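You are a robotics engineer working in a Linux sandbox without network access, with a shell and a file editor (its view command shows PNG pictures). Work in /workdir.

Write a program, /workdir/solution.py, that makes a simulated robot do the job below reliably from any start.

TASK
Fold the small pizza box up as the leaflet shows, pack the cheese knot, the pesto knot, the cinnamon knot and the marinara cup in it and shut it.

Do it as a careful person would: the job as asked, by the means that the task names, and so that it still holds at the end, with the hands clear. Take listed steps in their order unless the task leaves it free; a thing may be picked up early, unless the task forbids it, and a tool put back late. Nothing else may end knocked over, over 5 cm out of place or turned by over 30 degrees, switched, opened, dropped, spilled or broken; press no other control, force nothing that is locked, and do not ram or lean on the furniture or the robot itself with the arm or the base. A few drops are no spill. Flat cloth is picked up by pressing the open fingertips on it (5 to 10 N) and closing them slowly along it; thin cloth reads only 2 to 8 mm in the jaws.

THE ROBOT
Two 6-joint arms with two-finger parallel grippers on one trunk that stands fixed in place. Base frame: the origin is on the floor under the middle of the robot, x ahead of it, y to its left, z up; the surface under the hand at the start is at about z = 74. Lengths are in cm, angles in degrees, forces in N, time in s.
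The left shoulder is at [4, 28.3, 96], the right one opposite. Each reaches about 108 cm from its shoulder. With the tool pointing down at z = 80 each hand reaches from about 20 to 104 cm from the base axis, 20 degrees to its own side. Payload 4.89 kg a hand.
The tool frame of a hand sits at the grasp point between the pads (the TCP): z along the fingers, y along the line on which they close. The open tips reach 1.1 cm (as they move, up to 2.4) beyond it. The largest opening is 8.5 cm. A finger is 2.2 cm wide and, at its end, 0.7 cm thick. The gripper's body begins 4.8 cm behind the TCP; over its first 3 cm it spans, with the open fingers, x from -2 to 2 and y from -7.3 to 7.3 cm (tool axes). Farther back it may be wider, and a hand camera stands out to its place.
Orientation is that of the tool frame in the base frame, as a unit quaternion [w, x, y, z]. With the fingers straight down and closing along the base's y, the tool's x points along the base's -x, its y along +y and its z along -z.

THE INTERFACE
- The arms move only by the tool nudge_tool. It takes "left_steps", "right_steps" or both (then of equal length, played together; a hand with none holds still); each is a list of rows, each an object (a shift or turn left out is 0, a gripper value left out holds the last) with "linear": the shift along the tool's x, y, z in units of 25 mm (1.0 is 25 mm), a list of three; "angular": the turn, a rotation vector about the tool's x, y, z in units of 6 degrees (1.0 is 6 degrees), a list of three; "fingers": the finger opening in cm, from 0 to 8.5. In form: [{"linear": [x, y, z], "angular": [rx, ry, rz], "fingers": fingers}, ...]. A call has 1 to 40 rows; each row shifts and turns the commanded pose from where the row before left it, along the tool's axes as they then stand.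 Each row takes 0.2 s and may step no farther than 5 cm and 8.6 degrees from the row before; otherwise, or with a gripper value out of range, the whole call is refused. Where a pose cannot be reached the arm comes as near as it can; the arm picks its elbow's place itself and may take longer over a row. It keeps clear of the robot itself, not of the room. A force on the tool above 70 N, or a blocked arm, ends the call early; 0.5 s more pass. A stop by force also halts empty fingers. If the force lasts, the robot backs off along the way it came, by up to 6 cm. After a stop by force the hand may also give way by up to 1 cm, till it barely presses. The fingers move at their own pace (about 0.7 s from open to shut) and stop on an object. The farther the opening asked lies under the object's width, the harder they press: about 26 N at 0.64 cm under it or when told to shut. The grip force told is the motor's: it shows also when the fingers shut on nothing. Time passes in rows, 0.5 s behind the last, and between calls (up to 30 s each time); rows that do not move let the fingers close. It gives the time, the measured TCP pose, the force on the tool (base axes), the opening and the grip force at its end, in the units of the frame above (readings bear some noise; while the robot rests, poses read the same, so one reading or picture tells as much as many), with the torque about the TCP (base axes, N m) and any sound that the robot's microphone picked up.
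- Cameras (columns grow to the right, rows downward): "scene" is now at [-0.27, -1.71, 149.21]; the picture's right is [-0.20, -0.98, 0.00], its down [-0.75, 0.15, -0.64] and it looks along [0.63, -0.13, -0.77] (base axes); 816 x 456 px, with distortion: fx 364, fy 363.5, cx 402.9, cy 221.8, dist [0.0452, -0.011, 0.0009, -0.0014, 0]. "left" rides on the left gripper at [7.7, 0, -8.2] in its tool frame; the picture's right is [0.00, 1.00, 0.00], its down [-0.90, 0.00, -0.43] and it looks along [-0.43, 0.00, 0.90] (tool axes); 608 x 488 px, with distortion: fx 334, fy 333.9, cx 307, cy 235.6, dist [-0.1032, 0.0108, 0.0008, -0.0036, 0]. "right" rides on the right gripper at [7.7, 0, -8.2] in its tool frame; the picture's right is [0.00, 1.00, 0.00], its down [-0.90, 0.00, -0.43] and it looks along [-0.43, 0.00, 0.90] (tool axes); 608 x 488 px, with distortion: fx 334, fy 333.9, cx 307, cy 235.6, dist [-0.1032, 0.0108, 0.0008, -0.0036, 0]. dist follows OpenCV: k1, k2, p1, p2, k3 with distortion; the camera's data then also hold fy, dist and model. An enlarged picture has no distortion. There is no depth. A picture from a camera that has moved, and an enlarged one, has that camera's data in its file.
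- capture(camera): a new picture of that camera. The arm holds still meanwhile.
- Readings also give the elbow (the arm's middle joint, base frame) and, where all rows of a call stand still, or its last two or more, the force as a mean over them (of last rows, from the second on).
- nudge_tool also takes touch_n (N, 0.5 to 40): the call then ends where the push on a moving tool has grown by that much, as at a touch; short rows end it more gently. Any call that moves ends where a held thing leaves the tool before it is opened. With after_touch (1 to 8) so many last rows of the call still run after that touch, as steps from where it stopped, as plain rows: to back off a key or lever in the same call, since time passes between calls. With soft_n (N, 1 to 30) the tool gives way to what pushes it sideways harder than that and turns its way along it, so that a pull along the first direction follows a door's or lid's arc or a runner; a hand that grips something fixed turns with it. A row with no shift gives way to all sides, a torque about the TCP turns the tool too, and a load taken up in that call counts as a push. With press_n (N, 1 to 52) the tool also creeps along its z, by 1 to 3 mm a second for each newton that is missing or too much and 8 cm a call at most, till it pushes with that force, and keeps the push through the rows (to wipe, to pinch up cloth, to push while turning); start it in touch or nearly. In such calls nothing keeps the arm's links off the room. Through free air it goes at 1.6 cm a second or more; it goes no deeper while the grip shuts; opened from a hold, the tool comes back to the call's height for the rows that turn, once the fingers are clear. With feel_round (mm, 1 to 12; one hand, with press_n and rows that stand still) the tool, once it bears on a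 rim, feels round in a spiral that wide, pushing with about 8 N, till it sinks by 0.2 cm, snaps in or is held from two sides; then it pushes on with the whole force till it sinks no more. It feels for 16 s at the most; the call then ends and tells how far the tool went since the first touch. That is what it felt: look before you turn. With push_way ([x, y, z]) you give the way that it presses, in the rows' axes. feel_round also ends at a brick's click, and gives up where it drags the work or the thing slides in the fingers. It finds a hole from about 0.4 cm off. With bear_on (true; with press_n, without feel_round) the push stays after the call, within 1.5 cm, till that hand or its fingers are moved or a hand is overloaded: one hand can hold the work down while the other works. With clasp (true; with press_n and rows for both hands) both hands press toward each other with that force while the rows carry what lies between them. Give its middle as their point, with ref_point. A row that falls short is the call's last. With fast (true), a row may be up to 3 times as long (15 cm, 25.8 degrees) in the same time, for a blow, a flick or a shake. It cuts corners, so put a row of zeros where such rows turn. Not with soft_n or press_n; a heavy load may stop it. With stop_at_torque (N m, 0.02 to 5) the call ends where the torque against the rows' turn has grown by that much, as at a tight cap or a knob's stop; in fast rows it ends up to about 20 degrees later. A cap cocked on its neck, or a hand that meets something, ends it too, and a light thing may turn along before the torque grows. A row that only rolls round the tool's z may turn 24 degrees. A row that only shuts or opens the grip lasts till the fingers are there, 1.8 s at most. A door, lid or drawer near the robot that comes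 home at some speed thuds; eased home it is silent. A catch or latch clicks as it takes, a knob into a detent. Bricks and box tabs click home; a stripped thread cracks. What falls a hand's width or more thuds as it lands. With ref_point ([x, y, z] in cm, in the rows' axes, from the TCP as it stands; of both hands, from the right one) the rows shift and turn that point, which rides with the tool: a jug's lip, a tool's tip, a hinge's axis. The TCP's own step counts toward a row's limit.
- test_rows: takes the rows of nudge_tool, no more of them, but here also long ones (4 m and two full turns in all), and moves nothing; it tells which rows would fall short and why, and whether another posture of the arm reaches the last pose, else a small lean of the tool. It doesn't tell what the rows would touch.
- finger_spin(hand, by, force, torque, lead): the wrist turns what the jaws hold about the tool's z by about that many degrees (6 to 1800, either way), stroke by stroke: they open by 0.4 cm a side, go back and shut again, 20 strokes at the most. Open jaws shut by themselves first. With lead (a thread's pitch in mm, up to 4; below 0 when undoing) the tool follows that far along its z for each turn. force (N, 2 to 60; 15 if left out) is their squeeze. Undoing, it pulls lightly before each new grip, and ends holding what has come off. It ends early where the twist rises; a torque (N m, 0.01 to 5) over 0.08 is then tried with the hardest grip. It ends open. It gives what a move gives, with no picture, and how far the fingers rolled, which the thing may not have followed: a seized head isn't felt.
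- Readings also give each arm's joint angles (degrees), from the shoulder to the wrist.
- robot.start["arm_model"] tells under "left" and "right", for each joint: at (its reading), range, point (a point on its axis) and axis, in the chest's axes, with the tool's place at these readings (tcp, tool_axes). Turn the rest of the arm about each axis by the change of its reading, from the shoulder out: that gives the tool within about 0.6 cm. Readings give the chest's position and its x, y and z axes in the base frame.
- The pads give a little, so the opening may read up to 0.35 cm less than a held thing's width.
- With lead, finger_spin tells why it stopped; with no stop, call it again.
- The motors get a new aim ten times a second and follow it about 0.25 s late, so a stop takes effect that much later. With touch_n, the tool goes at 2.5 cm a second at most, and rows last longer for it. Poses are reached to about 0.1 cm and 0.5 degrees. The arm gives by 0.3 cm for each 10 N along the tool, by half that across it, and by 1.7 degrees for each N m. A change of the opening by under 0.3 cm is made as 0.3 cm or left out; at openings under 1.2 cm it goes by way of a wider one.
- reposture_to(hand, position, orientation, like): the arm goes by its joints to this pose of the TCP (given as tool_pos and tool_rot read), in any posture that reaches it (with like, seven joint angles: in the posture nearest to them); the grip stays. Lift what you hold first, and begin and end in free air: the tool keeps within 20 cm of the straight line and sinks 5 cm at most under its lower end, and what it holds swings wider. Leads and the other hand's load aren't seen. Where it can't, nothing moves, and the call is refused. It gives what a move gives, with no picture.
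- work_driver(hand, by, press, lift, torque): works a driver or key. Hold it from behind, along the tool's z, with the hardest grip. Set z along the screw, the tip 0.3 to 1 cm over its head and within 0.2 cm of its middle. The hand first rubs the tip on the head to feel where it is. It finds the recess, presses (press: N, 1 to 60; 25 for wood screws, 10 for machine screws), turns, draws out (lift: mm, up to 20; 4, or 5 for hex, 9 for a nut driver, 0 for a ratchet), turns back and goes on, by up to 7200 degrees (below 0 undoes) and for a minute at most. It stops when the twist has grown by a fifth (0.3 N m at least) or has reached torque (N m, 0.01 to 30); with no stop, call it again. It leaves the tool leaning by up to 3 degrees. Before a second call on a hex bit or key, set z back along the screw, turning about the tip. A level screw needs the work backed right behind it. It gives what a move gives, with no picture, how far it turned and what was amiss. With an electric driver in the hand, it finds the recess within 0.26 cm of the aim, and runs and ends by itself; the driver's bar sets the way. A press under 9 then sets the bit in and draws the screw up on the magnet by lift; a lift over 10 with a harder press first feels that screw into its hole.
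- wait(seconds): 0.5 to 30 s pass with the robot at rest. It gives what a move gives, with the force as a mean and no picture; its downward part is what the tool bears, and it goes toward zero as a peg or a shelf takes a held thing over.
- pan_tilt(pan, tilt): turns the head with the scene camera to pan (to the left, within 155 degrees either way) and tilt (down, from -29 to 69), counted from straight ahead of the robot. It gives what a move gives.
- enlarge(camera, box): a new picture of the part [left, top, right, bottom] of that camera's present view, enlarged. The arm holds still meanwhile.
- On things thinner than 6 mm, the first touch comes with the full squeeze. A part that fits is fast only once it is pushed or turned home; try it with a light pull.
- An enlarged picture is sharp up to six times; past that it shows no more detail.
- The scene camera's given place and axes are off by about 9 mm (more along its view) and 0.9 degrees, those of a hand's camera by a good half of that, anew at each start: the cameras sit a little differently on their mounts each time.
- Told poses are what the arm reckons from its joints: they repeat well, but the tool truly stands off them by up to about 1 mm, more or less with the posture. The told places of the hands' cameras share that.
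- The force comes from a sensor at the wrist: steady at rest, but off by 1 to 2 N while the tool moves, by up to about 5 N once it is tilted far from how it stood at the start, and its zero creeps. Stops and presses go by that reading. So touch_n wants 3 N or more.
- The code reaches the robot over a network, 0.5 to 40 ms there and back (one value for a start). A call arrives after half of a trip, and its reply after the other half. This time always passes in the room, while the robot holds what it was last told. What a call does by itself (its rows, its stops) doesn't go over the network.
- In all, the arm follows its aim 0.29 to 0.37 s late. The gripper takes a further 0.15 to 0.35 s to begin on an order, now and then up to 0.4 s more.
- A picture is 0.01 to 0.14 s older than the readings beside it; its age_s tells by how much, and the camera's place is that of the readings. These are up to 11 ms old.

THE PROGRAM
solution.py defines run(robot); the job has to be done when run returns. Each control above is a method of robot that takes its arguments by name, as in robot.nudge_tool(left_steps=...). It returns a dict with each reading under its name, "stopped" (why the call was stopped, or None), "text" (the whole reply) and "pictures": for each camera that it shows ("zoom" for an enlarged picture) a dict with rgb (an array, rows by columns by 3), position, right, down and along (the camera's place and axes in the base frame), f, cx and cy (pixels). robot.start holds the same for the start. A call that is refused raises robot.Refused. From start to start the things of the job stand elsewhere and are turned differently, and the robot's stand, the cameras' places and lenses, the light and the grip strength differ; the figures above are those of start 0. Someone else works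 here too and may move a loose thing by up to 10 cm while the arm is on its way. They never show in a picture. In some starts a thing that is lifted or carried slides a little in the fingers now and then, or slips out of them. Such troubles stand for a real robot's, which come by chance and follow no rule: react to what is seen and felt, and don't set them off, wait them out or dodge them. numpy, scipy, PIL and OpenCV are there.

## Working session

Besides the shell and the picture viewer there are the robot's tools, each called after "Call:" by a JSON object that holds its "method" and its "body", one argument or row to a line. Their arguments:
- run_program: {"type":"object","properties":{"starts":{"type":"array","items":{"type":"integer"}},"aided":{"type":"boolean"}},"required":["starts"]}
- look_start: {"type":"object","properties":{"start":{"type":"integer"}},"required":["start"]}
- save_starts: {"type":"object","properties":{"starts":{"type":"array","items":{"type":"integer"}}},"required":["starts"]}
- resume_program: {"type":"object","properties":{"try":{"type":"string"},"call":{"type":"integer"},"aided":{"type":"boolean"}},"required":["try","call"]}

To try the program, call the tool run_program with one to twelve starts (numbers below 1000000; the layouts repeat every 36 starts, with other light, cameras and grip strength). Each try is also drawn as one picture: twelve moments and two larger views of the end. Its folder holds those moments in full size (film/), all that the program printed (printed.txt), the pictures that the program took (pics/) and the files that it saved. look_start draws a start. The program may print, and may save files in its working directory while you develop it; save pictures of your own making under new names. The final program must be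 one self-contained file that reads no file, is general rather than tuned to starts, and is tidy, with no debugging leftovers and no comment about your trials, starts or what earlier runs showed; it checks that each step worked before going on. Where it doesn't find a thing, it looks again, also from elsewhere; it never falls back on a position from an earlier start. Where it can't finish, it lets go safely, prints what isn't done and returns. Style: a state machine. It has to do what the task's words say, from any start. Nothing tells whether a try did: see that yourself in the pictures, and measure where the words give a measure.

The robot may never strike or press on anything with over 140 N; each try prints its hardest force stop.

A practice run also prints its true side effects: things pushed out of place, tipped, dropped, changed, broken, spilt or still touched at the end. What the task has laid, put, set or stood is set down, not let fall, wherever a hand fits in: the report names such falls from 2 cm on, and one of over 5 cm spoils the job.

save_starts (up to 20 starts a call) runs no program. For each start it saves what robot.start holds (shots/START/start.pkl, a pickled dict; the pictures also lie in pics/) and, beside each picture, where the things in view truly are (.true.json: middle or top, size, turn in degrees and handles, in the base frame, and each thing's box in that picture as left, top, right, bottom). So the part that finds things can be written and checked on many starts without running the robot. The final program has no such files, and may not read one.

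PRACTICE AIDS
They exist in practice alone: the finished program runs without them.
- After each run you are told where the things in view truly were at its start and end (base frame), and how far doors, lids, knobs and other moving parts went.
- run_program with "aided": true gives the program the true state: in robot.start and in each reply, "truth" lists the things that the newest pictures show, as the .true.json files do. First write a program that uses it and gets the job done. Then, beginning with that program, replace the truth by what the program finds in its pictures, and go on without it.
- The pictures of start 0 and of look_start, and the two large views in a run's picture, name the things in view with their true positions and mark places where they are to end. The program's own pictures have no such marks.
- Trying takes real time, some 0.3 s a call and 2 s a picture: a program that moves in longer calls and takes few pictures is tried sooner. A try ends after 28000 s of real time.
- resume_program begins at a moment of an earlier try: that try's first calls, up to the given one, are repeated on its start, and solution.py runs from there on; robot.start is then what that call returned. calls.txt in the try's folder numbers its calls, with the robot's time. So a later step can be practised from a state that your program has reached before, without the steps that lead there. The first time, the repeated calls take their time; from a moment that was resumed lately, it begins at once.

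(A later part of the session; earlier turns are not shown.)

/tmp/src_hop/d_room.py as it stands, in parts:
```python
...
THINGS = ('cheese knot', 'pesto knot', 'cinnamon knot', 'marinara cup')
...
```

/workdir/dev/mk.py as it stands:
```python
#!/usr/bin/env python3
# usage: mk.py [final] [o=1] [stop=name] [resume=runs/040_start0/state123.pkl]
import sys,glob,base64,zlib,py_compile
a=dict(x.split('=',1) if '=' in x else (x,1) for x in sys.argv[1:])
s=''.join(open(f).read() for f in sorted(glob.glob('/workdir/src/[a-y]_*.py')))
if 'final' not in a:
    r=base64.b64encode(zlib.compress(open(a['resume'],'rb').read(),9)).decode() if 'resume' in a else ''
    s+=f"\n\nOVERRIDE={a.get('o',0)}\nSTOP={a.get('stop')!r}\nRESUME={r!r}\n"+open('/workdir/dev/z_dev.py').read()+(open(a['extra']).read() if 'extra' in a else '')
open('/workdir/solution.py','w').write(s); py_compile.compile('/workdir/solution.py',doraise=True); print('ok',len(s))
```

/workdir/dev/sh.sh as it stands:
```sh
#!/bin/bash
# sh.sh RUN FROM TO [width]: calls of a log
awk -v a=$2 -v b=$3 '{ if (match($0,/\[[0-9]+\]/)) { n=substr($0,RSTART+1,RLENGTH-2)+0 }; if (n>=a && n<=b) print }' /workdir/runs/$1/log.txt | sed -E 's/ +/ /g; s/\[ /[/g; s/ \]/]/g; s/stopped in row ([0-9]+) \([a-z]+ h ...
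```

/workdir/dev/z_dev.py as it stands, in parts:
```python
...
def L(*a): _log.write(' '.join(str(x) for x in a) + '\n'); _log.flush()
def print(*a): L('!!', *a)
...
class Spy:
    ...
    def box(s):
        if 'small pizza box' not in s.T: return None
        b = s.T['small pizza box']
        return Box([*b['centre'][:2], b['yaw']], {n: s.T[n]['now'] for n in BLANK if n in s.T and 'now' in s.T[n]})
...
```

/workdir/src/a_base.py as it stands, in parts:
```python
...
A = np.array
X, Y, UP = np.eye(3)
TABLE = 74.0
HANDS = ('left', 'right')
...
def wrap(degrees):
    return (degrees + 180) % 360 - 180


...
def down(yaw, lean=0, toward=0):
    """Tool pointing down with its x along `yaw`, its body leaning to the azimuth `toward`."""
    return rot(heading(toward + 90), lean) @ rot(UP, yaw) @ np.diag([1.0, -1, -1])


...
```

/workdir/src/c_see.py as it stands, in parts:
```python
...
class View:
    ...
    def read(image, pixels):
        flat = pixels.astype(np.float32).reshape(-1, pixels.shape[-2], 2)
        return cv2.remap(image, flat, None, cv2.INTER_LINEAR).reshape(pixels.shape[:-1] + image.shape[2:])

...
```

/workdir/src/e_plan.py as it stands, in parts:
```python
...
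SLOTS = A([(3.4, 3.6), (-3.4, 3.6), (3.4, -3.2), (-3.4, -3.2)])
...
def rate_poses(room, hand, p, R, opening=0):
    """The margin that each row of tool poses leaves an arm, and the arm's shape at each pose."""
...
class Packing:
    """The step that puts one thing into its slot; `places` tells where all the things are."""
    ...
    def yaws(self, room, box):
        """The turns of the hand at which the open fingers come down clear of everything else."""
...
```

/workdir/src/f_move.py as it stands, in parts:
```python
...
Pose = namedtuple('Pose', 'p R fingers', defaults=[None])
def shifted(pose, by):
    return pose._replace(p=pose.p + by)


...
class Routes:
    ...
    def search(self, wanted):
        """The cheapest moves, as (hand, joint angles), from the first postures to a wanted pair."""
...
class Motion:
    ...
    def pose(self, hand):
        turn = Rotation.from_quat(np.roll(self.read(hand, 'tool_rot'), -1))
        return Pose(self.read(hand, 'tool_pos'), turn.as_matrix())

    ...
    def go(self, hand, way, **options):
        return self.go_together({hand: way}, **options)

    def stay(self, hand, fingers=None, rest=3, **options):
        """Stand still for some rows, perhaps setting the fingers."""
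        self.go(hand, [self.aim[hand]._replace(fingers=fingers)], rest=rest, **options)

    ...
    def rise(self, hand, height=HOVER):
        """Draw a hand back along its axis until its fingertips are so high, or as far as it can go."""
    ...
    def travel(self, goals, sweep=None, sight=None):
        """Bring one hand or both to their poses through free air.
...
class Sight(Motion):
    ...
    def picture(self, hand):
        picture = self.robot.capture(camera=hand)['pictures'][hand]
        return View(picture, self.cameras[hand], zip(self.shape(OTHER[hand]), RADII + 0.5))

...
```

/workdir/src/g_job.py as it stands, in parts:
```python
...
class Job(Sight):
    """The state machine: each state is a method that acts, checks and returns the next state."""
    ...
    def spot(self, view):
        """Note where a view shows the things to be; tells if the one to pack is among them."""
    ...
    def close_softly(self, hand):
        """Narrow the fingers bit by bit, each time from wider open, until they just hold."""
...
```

```bash
cd /workdir && cat > dev/grips.py <<'EOF'
import sys,glob,re,os
for d in sorted(sum([glob.glob('/workdir/runs/'+a) or glob.glob('/workdir/runs/'+a+'*') for a in sys.argv[1:]],[])):
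    cur=None
    for l in open(d+'/log.txt'):
        if l.startswith('=='):
            if cur: print(os.path.basename(d)[4:],*cur)
            m=re.search(r'pack (\w+)',l); cur=[m[1][:4]] if m else None
        elif cur is not None:
            m=re.search(r'tip \[(.*?)\].* op (\S+) gf (\S+)',l)
            if m and float(m[3])>0.35: cur.append(f"{m[2]}:{m[3]}"+('L' if 'left the tool' in l else '')+('^' if float(m[1].split()[2])>1.5 else ''))
EOF
python3 dev/grips.py 046 044 | cut -c1-200
```

```text
start0 chee 4.64:0.6L 4.64:0.4 4.52:0.6 4.4:2.0 4.28:2.6 4.28:1.9^ 4.28:2.3^ 4.28:2.6^ 4.28:2.5^ 4.28:2.5^ 4.28:2.8
start0 pest 4.48:1.3 4.4:1.8 4.24:2.9 4.2:2.6^ 4.2:2.7^ 4.2:2.4^ 4.2:2.2^ 4.2:2.4^ 4.2:2.0
start0 cinn 4.68:2.8 4.68:2.4^ 4.68:2.5^ 4.68:2.1^ 4.68:1.2^ 4.68:1.5
start0 mari 5.24:0.6 5.12:17.4 5.12:17.2^ 5.12:17.0^ 5.12:17.8^ 5.12:17.8^ 5.12:17.2^ 5.12:17.0
start13 chee 4.64:0.4 4.54:1.1 4.39:1.7 4.28:2.2 4.18:4.0 4.18:3.7^ 4.18:3.0^ 4.18:3.1^ 4.1:3.3^ 4.18:3.6
start13 pest 4.64:0.9 4.54:1.0 4.36:1.7 4.25:1.5 4.1:3.5 4.1:3.0^ 4.1:2.3^ 4.1:2.9^ 4.1:3.1^ 4.1:2.9^ 4.1:2.8
start13 cinn 4.68:2.3 4.68:1.0^ 4.68:1.8^ 4.68:1.6^ 4.68:2.0^ 4.68:2.0
start13 mari 5.11:1.3 5.11:17.5 5.11:17.7^ 5.11:17.7^ 5.11:17.5^ 5.11:17.6^ 5.11:17.6^ 5.11:17.1
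start30 chee 4.51:1.4 4.49:1.4 4.37:2.2 4.24:2.9 4.24:2.2^ 4.24:2.3^ 4.24:2.1^ 4.24:2.6^ 4.24:3.0
start30 pest 4.68:0.5 4.51:0.6 4.39:1.6 4.24:2.6 4.24:2.4^ 4.24:2.4^ 4.24:2.3^ 4.24:2.3^ 4.24:2.5
start30 cinn 4.63:1.4 4.56:3.6 4.56:3.1^ 4.56:3.8^ 4.56:4.3^ 4.56:3.9^ 4.56:4.0
start30 mari 5.16:2.9 5.16:3.3^ 5.16:2.1^ 5.16:2.8^ 5.16:2.8^ 5.16:3.1
start1 chee 4.71:1.0 4.64:0.6 4.52:0.9 4.41:1.2 4.24:2.2 4.2:2.2 4.05:3.9 4.01:3.4^ 4.01:3.4^ 4.01:3.6^ 4.01:4.4^ 4.01:3.1^ 4.01:3.4
start1 pest 4.64:0.6 4.56:0.4 4.35:0.8 4.24:1.4 4.12:2.0 3.95:3.2 3.95:2.9^ 3.95:3.0^ 3.95:2.7^ 3.95:2.9^ 3.95:3.4^ 3.95:3.3
start1 cinn 0.0:16.8^ 4.77:0.5 4.52:17.6L 4.71:2.5 4.71:2.1^ 4.71:2.1^ 4.71:2.5^ 4.71:2.5^ 4.71:1.9^ 4.71:2.0
start1 mari 5.07:1.5 5.07:3.7 5.07:3.4^ 5.07:4.2^ 5.07:4.5^ 5.07:4.1^ 5.07:3.5^ 5.07:4.9
start10 chee 0.0:15.8^ 4.64:0.4 4.48:0.6 4.35:1.7 4.24:2.5 4.24:2.1^ 4.24:2.2^ 4.24:2.5^ 4.24:2.4^ 4.24:2.2
start10 pest 4.64:0.6 4.51:1.2 4.35:1.1 4.24:1.7 4.13:3.1 4.08:2.4^ 4.08:2.7^ 4.08:3.1^ 4.08:2.6^ 4.13:2.9
start10 cinn 4.67:1.0 4.64:2.3 4.64:1.7^ 4.64:2.1^ 4.64:2.6^ 4.64:3.1^ 4.64:3.0
start10 mari
start10 mari
start10 mari 5.24:0.5 5.13:1.3 5.13:17.7 5.13:18.1^ 5.13:17.7^ 5.13:17.2^ 5.13:18.1^ 5.13:18.0
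start11 chee 4.63:1.0 4.52:0.8 4.47:2.1L 4.32:0.6 4.24:1.8 4.24:5.9L 4.11:1.4 3.95:3.5 3.95:3.5^ 3.95:3.6^ 3.95:3.5^ 3.95:3.0^ 3.95:3.9^ 3.95:3.4
start11 pest 4.76:0.4 3.93:11.7L 4.37:1.2 4.24:1.6 4.11:2.7 4.11:2.4^ 4.11:2.5^ 4.11:3.0^ 4.11:2.8^ 4.11:2.1^ 4.11:2.6
start11 cinn 4.73:1.0 4.6:4.5 4.6:4.8^ 4.6:4.3^ 4.6:5.1^ 4.6:4.5^ 4.6:5.0
start11 mari 5.15:2.4 5.15:2.4^ 5.15:2.1^ 5.15:2.3^ 5.15:2.0^ 5.15:2.2
start14 chee 0.0:28.3^ 4.52:0.7 4.39:2.7 4.39:1.5^ 4.39:2.5^ 4.39:2.2^ 4.39:1.8^ 4.39:1.7
start14 pest 4.55:1.2 4.36:1.6 4.19:2.1L 4.19:1.9 4.09:2.7 4.09:2.1^ 4.09:2.9^ 4.09:2.8^ 4.09:3.5^ 4.09:2.7
start14 cinn 4.75:0.6 4.72:0.9 4.61:6.1 4.61:4.7^ 4.61:5.2^ 4.61:5.2^ 4.61:5.4^ 4.61:5.3
start14 mari
start14 mari
start14 mari 5.11:1.3 5.11:20.5 5.11:20.2^ 5.11:20.1^ 5.11:20.0^ 5.11:20.3^ 5.11:19.9
start15 chee 0.0:18.2^ 4.65:0.5 4.52:1.4L 4.52:0.9 4.39:1.3 4.29:2.6 4.29:1.9^ 4.29:1.9^ 4.29:1.8^ 4.29:1.5^ 4.29:1.6^ 4.29:2.0
start15 pest 4.52:0.8 4.39:1.6 4.22:2.7 4.22:2.6^ 4.22:2.5^ 4.22:2.7^ 4.22:2.7^ 4.22:2.2^ 4.22:2.4
start15 cinn 4.59:0.5 4.59:1.8 4.52:4.9 4.52:4.8^ 4.52:4.8^ 4.52:4.8^ 4.52:5.1^ 4.52:4.6
start15 mari 5.15:2.1 5.15:17.6 5.15:17.0^ 5.15:16.9^ 5.15:16.9^ 5.15:17.8^ 5.15:17.3
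start16 chee 0.0:36.3^ 4.65:0.9 4.49:1.1L 4.49:1.1 4.36:1.3 4.19:2.7 4.19:2.1^ 4.19:1.9^ 4.19:1.9^ 4.19:1.9^ 4.19:2.1^ 4.19:2.4^ 4.19:2.2
start16 pest 4.59:0.9 4.49:0.7 4.32:0.8 4.16:0.8 4.03:1.1 3.89:1.6 3.6:3.1L 3.6:3.2 3.6:3.0^ 3.6:3.1^ 3.6:2.7^ 3.6:3.4^ 3.6:3.3^ 3.6:2.8^ 3.6:2.8
start16 cinn 4.75:0.7 4.69:3.2 4.69:2.9^ 4.69:2.9^ 4.69:3.5^ 4.69:3.2^ 4.69:3.1^ 4.69:3.1
start16 mari 5.12:0.5 5.12:17.3 5.12:17.1^ 5.12:16.9^ 5.12:17.0^ 5.12:17.2^ 5.12:17.5^ 5.12:16.4
start18 chee 0.0:24.2^ 4.6:1.3 4.52:1.1 4.37:1.9 4.22:1.3 4.26:7.2L 4.03:1.8 3.91:1.0L 3.88:0.5 3.76:1.2 3.65:1.5 3.53:3.2 3.53:2.9^ 3.53:3.0^ 3.53:2.5^ 3.53:2.3^ 3.53:3.0^ 3.53:2.9
start18 pest 4.33:1.2 4.37:1.0 4.22:1.8 4.07:1.7 3.95:2.6 3.95:2.2^ 3.95:2.5^ 3.95:1.9^ 3.95:2.6^ 3.95:1.6^ 3.95:2.5
start18 cinn 4.64:2.3 4.64:1.9^ 4.64:1.3^ 4.64:1.5^ 4.64:1.2^ 4.64:1.2^ 4.64:1.9
start18 mari 5.17:1.9 5.17:19.3 5.17:18.9^ 5.17:19.3^ 5.17:19.5^ 5.17:19.5^ 5.17:19.6^ 5.17:19.5
start5 chee 4.67:0.4 4.48:1.5 4.35:1.5 4.28:2.9 4.28:2.8^ 4.28:2.5^ 4.28:2.5^ 4.28:2.4^ 4.28:2.6
start5 pest 4.6:0.6 3.95:16.8L 4.52:1.0 4.35:1.8 4.28:2.2 4.12:4.4 4.12:3.7^ 4.12:3.4^ 4.12:3.2^ 4.12:3.7^ 4.12:3.7
start5 cinn 4.64:1.0 4.6:2.8 4.6:2.4^ 4.6:2.6^ 4.6:2.9^ 4.6:2.4^ 4.6:2.6^ 4.6:2.3
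start6 chee 4.63:0.4 4.49:0.8 4.37:1.1 4.28:2.4L 4.32:5.1 4.15:1.4^ 4.15:0.9^ 4.15:0.8^ 4.15:1.2^ 4.15:1.5^ 4.15:1.4
start6 pest 4.75:0.6 4.51:0.6 4.37:1.6 4.24:1.9 4.88:1.2L 3.76:17.6
start6 pest 4.37:0.5 4.2:0.6 4.08:1.4 3.96:2.3 3.96:2.5^ 3.96:2.4^ 3.96:2.0^ 3.96:2.4^ 3.96:1.8^ 3.96:2.2
start6 cinn 4.75:0.7 4.63:1.0 4.6:2.6 4.6:2.8^ 4.6:2.5^ 4.6:2.0^ 4.6:2.5^ 4.6:2.6^ 4.6:3.0
start6 mari 5.12:1.4 5.12:18.5 5.12:18.6^ 5.12:19.4^ 5.12:18.3^ 5.12:18.5^ 5.12:18.9
start9 chee 0.0:32.3^ 4.51:1.5L 4.51:1.6 4.37:2.1 4.28:2.4 4.28:2.5^ 4.28:2.5^ 4.28:2.9^ 4.28:2.1^ 4.28:3.0^ 4.28:3.3
start9 pest 4.49:0.5L 4.37:1.3 4.2:2.4 4.2:2.2^ 4.2:2.2^ 4.2:1.6^ 4.2:2.7^ 4.2:2.0^ 4.2:2.7
start9 cinn 4.75:1.2 4.72:1.9L 4.68:2.3 4.68:1.8^ 4.68:2.2^ 4.68:2.1^ 4.68:2.1^ 4.68:1.9
start9 mari 5.12:1.8 5.12:17.4 5.12:16.5^ 5.12:16.7^ 5.12:17.0^ 5.12:16.5^ 5.12:16.9
```

```bash
cd /workdir && grep -n "left the tool" runs/046_start{6,5,11,1}/log.txt | cut -c1-330 | head -12; dev/sh.sh 046_start6 463 488 170 '[A-Z]+' | cut -c1-170; grep -E "^ *47[5-9]" runs/046_start6/calls.txt | cut -c1-300
```

```text
runs/046_start6/log.txt:465:  [451] t=1087.1 l n5 tip [ 18.63 -36.37   0.69] F [-0.24  0.2   0.  ] op 4.28 gf 2.4 stopped in row 5 (left hand): the held thing left the tool; the commanded pose is now the measured one | [  74.4   -7.2 -159. ] FW=90 WT=85 IW=94 RS=90 RFE=90 LFE=90
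runs/046_start6/log.txt:489:  [475] t=1139.8 r n5 tip [ 19.34 -28.2    0.69] F [-1.29  0.28 -0.2 ] op 5.44 gf 0.1 stopped in row 5 (right hand): the held thing left the tool; the commanded pose is now the measured one | [  74.4   -7.2 -159. ] FW=90 WT=85 IW=94 BW=30 RS=90 RFE=90 RBE=91 LS=90 LFE=90
runs/046_start6/log.txt:493:  [479] t=1148.5 r n5 tip [ 19.37 -28.15   0.69] F [-1.37 -0.23  0.2 ] op 4.88 gf 1.2 stopped in row 5 (right hand): the held thing left the tool; the commanded pose is now the measured one | [  74.4   -7.2 -159. ] FW=90 WT=85 IW=94 BW=30 RS=90 RFE=90 RBE=91 LS=90 LFE=90
runs/046_start6/log.txt:495:  [481] t=1151.2 r n4 tip [ 19.36 -28.11   4.2 ] F [-1.15 -0.2  -0.6 ] op 4.04 gf 0.1 stopped in row 3 (right hand): the held thing left the tool; the commanded pose is now the measured one | [  74.4   -7.2 -159. ] FW=90 WT=85 IW=94 BW=30 RS=90 RFE=90 RBE=91 LS=90 LFE=90
runs/046_start6/log.txt:513:  [500] t=1184.5 r n5 tip [ 19.34 -28.14   0.63] F [-0.89 -0.09 -0.5 ] op 5.33 gf 0.0 stopped in row 5 (right hand): the held thing left the tool; the commanded pose is now the measured one | [  74.4   -7.2 -159. ] FW=90 WT=85 IW=94 BW=30 RS=90 RFE=90 RBE=91 LS=90 LFE=90
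runs/046_start6/log.txt:536:  [522] t=1232.6 r n5 tip [ 10.17 -35.92   0.7 ] F [-1.39 -0.   -0.3 ] op 4.92 gf 0.1 stopped in row 5 (right hand): the held thing left the tool; the commanded pose is now the measured one | [  74.4   -7.2 -159. ] FW=90 WT=85 IW=94 RS=90 RFE=90 LS=90 LFE=90
runs/046_start5/log.txt:451:  [440] t=972.1 l n5 tip [-22.21  -9.09   0.75] F [1.77 0.52 1.1 ] op 3.95 gf 16.8 stopped in row 4 (left hand): the held thing left the tool; the commanded pose is now the measured one | [  72.4   -9.6 -155. ] FW=89 WT=89 IW=90 BW=30 RS=91 RFE=90 LS=91 LFE=90 LBE=92
runs/046_start11/log.txt:442:  [430] t=1045.5 l n5 tip [ -3.89 -28.97   0.67] F [-0.05 -0.98  1.2 ] op 4.47 gf 2.1 stopped in row 5 (left hand): the held thing left the tool; the commanded pose is now the measured one | [  70.5   -3.4 -153. ] FW=90 WT=86 IW=93 RS=90 RFE=90 RBE=93 LS=90 LFE=90 LBE=93
runs/046_start11/log.txt:445:  [433] t=1051.8 l n5 tip [ -3.88 -28.95   0.69] F [-0.14 -1.16  1.2 ] op 4.24 gf 5.9 stopped in row 5 (left hand): the held thing left the tool; the commanded pose is now the measured one | [  70.5   -3.4 -153. ] FW=90 WT=86 IW=93 RS=90 RFE=90 RBE=93 LS=90 LFE=90 LBE=93
runs/046_start11/log.txt:469:  [456] t=1099.5 r n5 tip [  0.54 -36.07   0.88] F [-0.04  0.58  3.3 ] op 3.93 gf 11.7 stopped in row 4 (right hand): the held thing left the tool; the commanded pose is now the measured one | [  70.5   -3.4 -153. ] FW=90 WT=86 IW=93 RS=90 RFE=90 LS=90 LFE=90
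runs/046_start11/log.txt:493:  [479] t=1151.4 l n5 tip [  3.39 -24.79   0.69] F [ 0.09 -0.72  0.5 ] op 4.68 gf 0.2 stopped in row 5 (left hand): the held thing left the tool; the commanded pose is now the measured one | [  70.5   -3.4 -153. ] FW=90 WT=86 IW=93 RS=90 RFE=90 RBE=93 LS=90 LFE=90 LBE=93
runs/046_start1/log.txt:226:  [224] t=541.3 l n3 tip [-0.   -7.97  4.05] F [-0.4   0.09  3.5 ] op 4.24 gf 0.7 stopped in row 3 (left hand): the held thing left the tool; the commanded pose is now the measured one | [ 70.8 -13.1 -92. ] FW=86 WT=86 IW=29 RS=90 RFE=90 RBE=94 LFE=90 LBE=90
 [463] r n9 tip [3.65 -2.04 25.64] F [-1.4 -0.73 0.7] op 8.52 gf 0.1 | [74.4 -7.2 -159.]
 ~ [464] inspect err [-0.05 -0.03 -0.12] 
 ~ judge cheese knot ok
== [463] pack pesto knot box [74.43 -7.15 -159.12]
 [465] r n34 tip [30.94 -17.11 37.65] F [-1.9 -0.23 -0.6] op 7.0 gf 0.2 | [74.4 -7.2 -159.]
 [466] l n5 tip [10.2 -33.06 51.52] F [-0.2 -0.21 -0.8] op 5.44 gf 0.0 | [74.4 -7.2 -159.] 
 [467] r n9 tip [19.38 -27.93 10.55] F [-1.4 0.13 -0.6] op 7.0 gf 0.1 | [74.4 -7.2 -159.]
 [469] r n4 tip [19.33 -28.17 0.65] F [-1.3 -0.36 -0.6] op 7.0 gf 0.1 | [74.4 -7.2 -159.]
 [470] r n5 tip [19.35 -28.19 0.65] F [-0.8 0.23 -0.1] op 5.21 gf 0.1 | [74.4 -7.2 -159.]
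 [471] r n5 tip [19.35 -28.19 0.65] F [-0.8 0.32 -0.2] op 5.04 gf 0.1 | [74.4 -7.2 -159.]
 [472] r n5 tip [19.35 -28.19 0.65] F [-0.7 0.29 0.] op 4.92 gf 0.1 | [74.4 -7.2 -159.]
 [473] r n5 tip [19.35 -28.19 0.66] F [-0.7 0.19 0.] op 4.75 gf 0.6 | [74.4 -7.2 -159.]
 [474] r n5 tip [19.33 -28.18 0.67] F [-1.1 0.33 -0.4] op 4.6 gf 0.1 | [74.4 -7.2 -159.]
 [475] r n5 tip [19.34 -28.2 0.69] F [-1.2 0.28 -0.2] op 5.44 gf 0.1 stopped in row 5 (right hand): the held thing left the tool; the commanded pose is now the measured o
 [476] r n1 tip [19.35 -28.13 0.69] F [-1.4 0.03 -1.] op 4.51 gf 0.6 | [74.4 -7.2 -159.]
 [477] r n5 tip [19.35 -28.14 0.73] F [-1.5 -0.15 -0.8] op 4.37 gf 1.6 | [74.4 -7.2 -159.]
 [478] r n5 tip [19.35 -28.14 0.68] F [-1.1 -0.2 0.1] op 4.24 gf 1.9 | [74.4 -7.2 -159.]
 [479] r n5 tip [19.37 -28.15 0.69] F [-1.3 -0.23 0.2] op 4.88 gf 1.2 stopped in row 5 (right hand): the held thing left the tool; the commanded pose is now the measured 
 [480] r n1 tip [19.37 -28.15 0.75] F [-1.3 0.09 3.2] op 3.76 gf 17.6 | [74.4 -7.2 -159.]
 [481] r n4 tip [19.36 -28.11 4.2] F [-1.1 -0.2 -0.6] op 4.04 gf 0.1 stopped in row 3 (right hand): the held thing left the tool; the commanded pose is now the measured o
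 [482] r n1 tip [19.37 -28.13 4.27] F [-1.2 -0.39 -0.6] op 4.04 gf 0.1 | [74.4 -7.2 -159.]
 [484] r n4 tip [19.36 -28.15 4.29] F [-1.7 -0.18 -0.2] op 5.33 gf 0.0 | [74.4 -7.2 -159.]
 [485] r n5 tip [19.34 -28.17 12.31] F [-1.3 0.18 -1.1] op 5.33 gf 0.0 | [74.4 -7.2 -159.]
 [486] r n10 tip [3.68 2.11 25.66] F [-0.4 -0.36 -0.5] op 8.52 gf 0.0 | [74.4 -7.2 -159.]
 ~ [487] inspect err [0.02 -0.01 -0.14] 
 [488] l n9 tip [15.34 -26.73 19.66] F [-0.6 -0.51 0.4] op 8.52 gf 0.0 | [74.4 -7.2 -159.]
 ~ judge pesto knot NOT OK
== [488] pack pesto knot box [74.37 -7.2 -159.14]
475 1139.8 s nudge_tool
476 1140.7 s nudge_tool
477 1143.5 s nudge_tool
478 1146.3 s nudge_tool
479 1148.5 s nudge_tool
```

```bash
cd /workdir && python3 - <<'EOF'
import re,glob
for d in ['046_start6','046_start18','046_start16','046_start1','046_start11']:
    out=[];t0=0;on=False
    for l in open(f'runs/{d}/log.txt'):
        if l.startswith('=='):
            if out: print(d[4:],*out)
            on='pack' in l; out=[]
        m=re.search(r't=(\S+) \w n(\d+) tip \[(.*?)\].* op (\S+) gf (\S+)',l)
        if m:
            t=float(m[1])
            if on and float(m[3].split()[2])<1.2 and m[2] in '15': out.append(f"{t-t0:.1f}s/{m[4]}/{m[5]}"+('L'+re.search(r'row (\d)',l)[1] if 'left the' in l else ''))
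            t0=t
EOF
```

```text
start6 4.8s/7.03/0.1 2.1s/5.24/0.1 1.7s/5.04/0.1 1.7s/4.92/0.0 1.7s/4.72/0.2 2.1s/4.63/0.4 1.8s/4.49/0.8 2.1s/4.37/1.1 2.7s/4.28/2.4L5 1.6s/4.32/5.1 1.7s/4.15/1.4
start6 2.1s/5.21/0.1 1.7s/5.04/0.1 1.7s/4.92/0.1 2.3s/4.75/0.6 1.9s/4.6/0.1 2.4s/5.44/0.1L5 0.9s/4.51/0.6 2.8s/4.37/1.6 2.8s/4.24/1.9 2.2s/4.88/1.2L5 1.8s/3.76/17.6
start6 4.8s/7.03/0.0 2.3s/5.21/0.1 1.7s/5.08/0.2 1.7s/4.92/0.2 1.7s/4.75/0.1 2.1s/4.56/0.1 1.7s/4.51/0.1 1.8s/5.33/0.0L5 0.8s/4.37/0.5 2.1s/4.2/0.6 1.9s/4.08/1.4 2.1s/3.96/2.3 1.7s/3.96/2.2
start6 4.8s/7.03/0.0 2.1s/5.24/0.1 1.7s/5.04/0.1 2.1s/4.96/0.0 1.7s/4.75/0.7 2.2s/4.92/0.1L5 1.6s/4.63/1.0 1.9s/4.6/2.6 1.7s/4.6/3.0
start6 2.1s/5.24/0.1 2.2s/5.12/1.4 2.1s/5.12/18.5 1.7s/5.12/18.9
start18 2.1s/5.21/0.1 1.7s/5.02/0.1 1.6s/4.9/0.1 2.1s/4.75/0.0 2.0s/4.6/1.3 2.1s/4.52/1.1 1.8s/4.37/1.9 1.9s/4.22/1.3 1.8s/4.26/7.2L5 0.8s/4.03/1.8 2.6s/3.91/1.0L5 0.8s/3.88/0.5 2.1s/3.76/1.2 2.1s/3.65/1.5 1.8s/3.53/3.2 1.6s/3.53/2.9
start18 2.0s/5.28/0.1 1.7s/5.05/0.2 2.3s/4.86/0.1 1.7s/4.75/0.1 2.2s/4.6/0.2 2.1s/4.33/1.2 2.0s/4.37/1.0 2.1s/4.22/1.8 2.0s/4.07/1.7 2.1s/3.95/2.6 1.6s/3.95/2.5
start18 4.7s/7.03/0.1 2.5s/5.24/0.0 1.6s/5.05/0.0 2.1s/4.98/0.0 2.0s/4.75/0.0 1.7s/4.64/2.3 1.7s/4.64/1.9
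start18 1.8s/5.21/0.1 1.7s/5.17/1.9 2.0s/5.17/19.3 1.7s/5.17/19.5
start16 4.8s/7.0/0.0 2.2s/5.21/0.1 1.6s/5.02/0.1 1.7s/4.95/0.1 2.0s/4.75/0.1 1.6s/4.65/0.9 1.4s/4.49/1.1L5 0.9s/4.49/1.1 2.2s/4.36/1.3 1.8s/4.19/2.7 1.7s/4.19/2.2
start16 2.1s/5.25/0.0 1.8s/5.08/0.0 2.2s/4.95/0.1 1.6s/4.75/0.1 1.7s/4.59/0.9 2.0s/4.49/0.7 2.0s/4.32/0.8 2.3s/4.16/0.1L5 0.8s/4.16/0.8 2.0s/4.03/1.1 2.0s/3.89/1.6 1.4s/3.6/3.1L5 0.9s/3.6/3.2 1.6s/3.6/2.8
start16 2.1s/5.21/0.1 2.0s/5.05/0.1 1.6s/4.92/0.1 1.6s/4.75/0.7 2.1s/4.69/3.2 1.6s/4.69/3.1
start16 2.1s/5.21/0.1 2.0s/5.12/0.5 2.0s/5.12/17.3 1.7s/5.12/16.4
start1 5.7s/7.05/0.0 2.1s/5.24/0.1 2.1s/5.04/0.0 2.3s/4.92/0.0 1.7s/4.71/1.0 1.9s/4.64/0.6 1.8s/4.52/0.9 2.8s/4.28/0.1L5 0.9s/4.41/1.2 2.0s/4.24/2.2 1.9s/4.2/2.2 2.1s/4.05/3.9 1.7s/4.01/3.4
start1 4.7s/7.05/0.1 2.1s/5.24/0.0 1.7s/5.04/0.1 2.4s/4.96/0.1 1.7s/4.81/0.0 2.1s/4.64/0.6 2.9s/4.52/0.1L5 0.9s/4.56/0.4 1.9s/4.35/0.1L5 0.9s/4.35/0.8 1.9s/4.24/1.4 2.1s/4.12/2.0 2.1s/3.95/3.2 1.7s/3.95/3.3
start1 1.9s/5.28/0.1 2.1s/5.04/0.1 1.7s/4.92/0.1 1.7s/4.77/0.5 2.1s/4.52/17.6L5 0.9s/4.71/2.5 1.7s/4.71/2.0
start1 4.8s/7.05/0.1 2.1s/5.24/0.0 2.0s/5.07/1.5 1.9s/5.07/3.7 1.7s/5.07/4.9
start11 2.3s/5.2/0.1 1.7s/5.07/0.1 1.7s/4.89/0.1 1.7s/4.81/0.1 1.7s/4.63/1.0 2.1s/4.52/0.8 1.7s/4.47/2.1L5 1.7s/4.32/0.6 2.1s/4.24/1.8 2.5s/4.24/5.9L5 0.9s/4.11/1.4 2.3s/3.95/3.5 1.7s/3.95/3.4
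start11 2.3s/5.25/0.0 2.4s/5.04/0.1 2.4s/4.91/0.1 2.1s/4.76/0.4 2.1s/4.6/0.0 1.5s/3.93/11.7L4 1.6s/4.52/0.2 1.9s/4.37/1.2 1.9s/4.24/1.6 1.9s/4.11/2.7 1.7s/4.11/2.6
start11 4.8s/7.05/0.2 1.9s/5.2/0.0 1.7s/5.04/0.1 2.1s/4.91/0.1 2.1s/4.76/0.0 1.9s/4.68/0.2L5 0.9s/4.73/1.0 2.1s/4.6/4.5 1.7s/4.6/5.0
start11 2.1s/5.2/0.1 2.1s/5.15/2.4 1.7s/5.15/2.2
```

```bash
cd /workdir && cat > dev/x_grip.py <<'EOF'

def experiment(self):
    self.views = []
    base = int(abs(self.box.pose[0]) * 10) % 3
    for k, name in enumerate(THINGS[:3]):
        kind = 'ABC'[(k + base) % 3]
        task = self.task = Packing(name, SLOTS[k], self.places)
        place = self.places[name]
        best = (-9,)
        for hand in HANDS:
            for yaw in task.yaws(self.room, self.box):
                m = rate_poses(self.room, hand, A([[[*place, TABLE + 13], [*place, TABLE + 9]]]), A([[down(yaw)] * 2]), 6)[0][0]
                best = max(best, (min(m, 5) - abs(wrap(yaw - 180)) / 100, hand, yaw))
        _, hand, yaw = best
        self.travel({hand: Pose(A([*place, TABLE + 13]), down(yaw), 7)})
        for rep in range(10):
            if rep % 3 == 0:
                self.go(hand, [Pose(A([*self.places[name], TABLE + 13]), down(yaw), 7)], rest=2)
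                self.spot(self.picture(hand))
            grip = Pose(A([*self.places[name], TABLE + 3.05]), down(yaw))
            self.go(hand, [grip], rest=1)
            L('## TRIAL', kind, name, rep)
            goal = 4.6 if k == 2 else 4.3
            try:
                if kind == 'A': self.close_softly(hand)
                elif kind == 'B':
                    for opening in np.arange(5.2, goal - 0.1, -0.3): self.stay(hand, opening)
                else: self.stay(hand, goal)
            except Trouble as e: L('!!', e)
            L('## HELD', self.read(hand, 'opening'), self.read(hand, 'grasp_force'))
            self.go(hand, [shifted(grip, 1.5 * UP)], step=1, rest=6)
            L('## UP', self.read(hand, 'opening'), self.read(hand, 'grasp_force'))
            self.go(hand, [grip], step=0.5, rest=1)
            self.stay(hand, 6.5)
        self.rise(hand)
    self.done.update(t.name for g in self.groups for t in g)
Job.choose = experiment
EOF
python3 dev/mk.py o=0 extra=dev/x_grip.py; for s in 16 18 6 11 1 5; do python3 - <<EOF
import pickle,glob
s=pickle.load(open(min(glob.glob('/workdir/runs/046_start$s/state*.pkl'),key=lambda p:int(p.split('state')[1][:-4])),'rb')); print($s,int(abs(s['box'][0][0])*10)%3,end='; ')
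EOF
done
```

```text
ok 101633
16 2; 18 2; 6 1; 11 0; 1 0; 5 0; 
```

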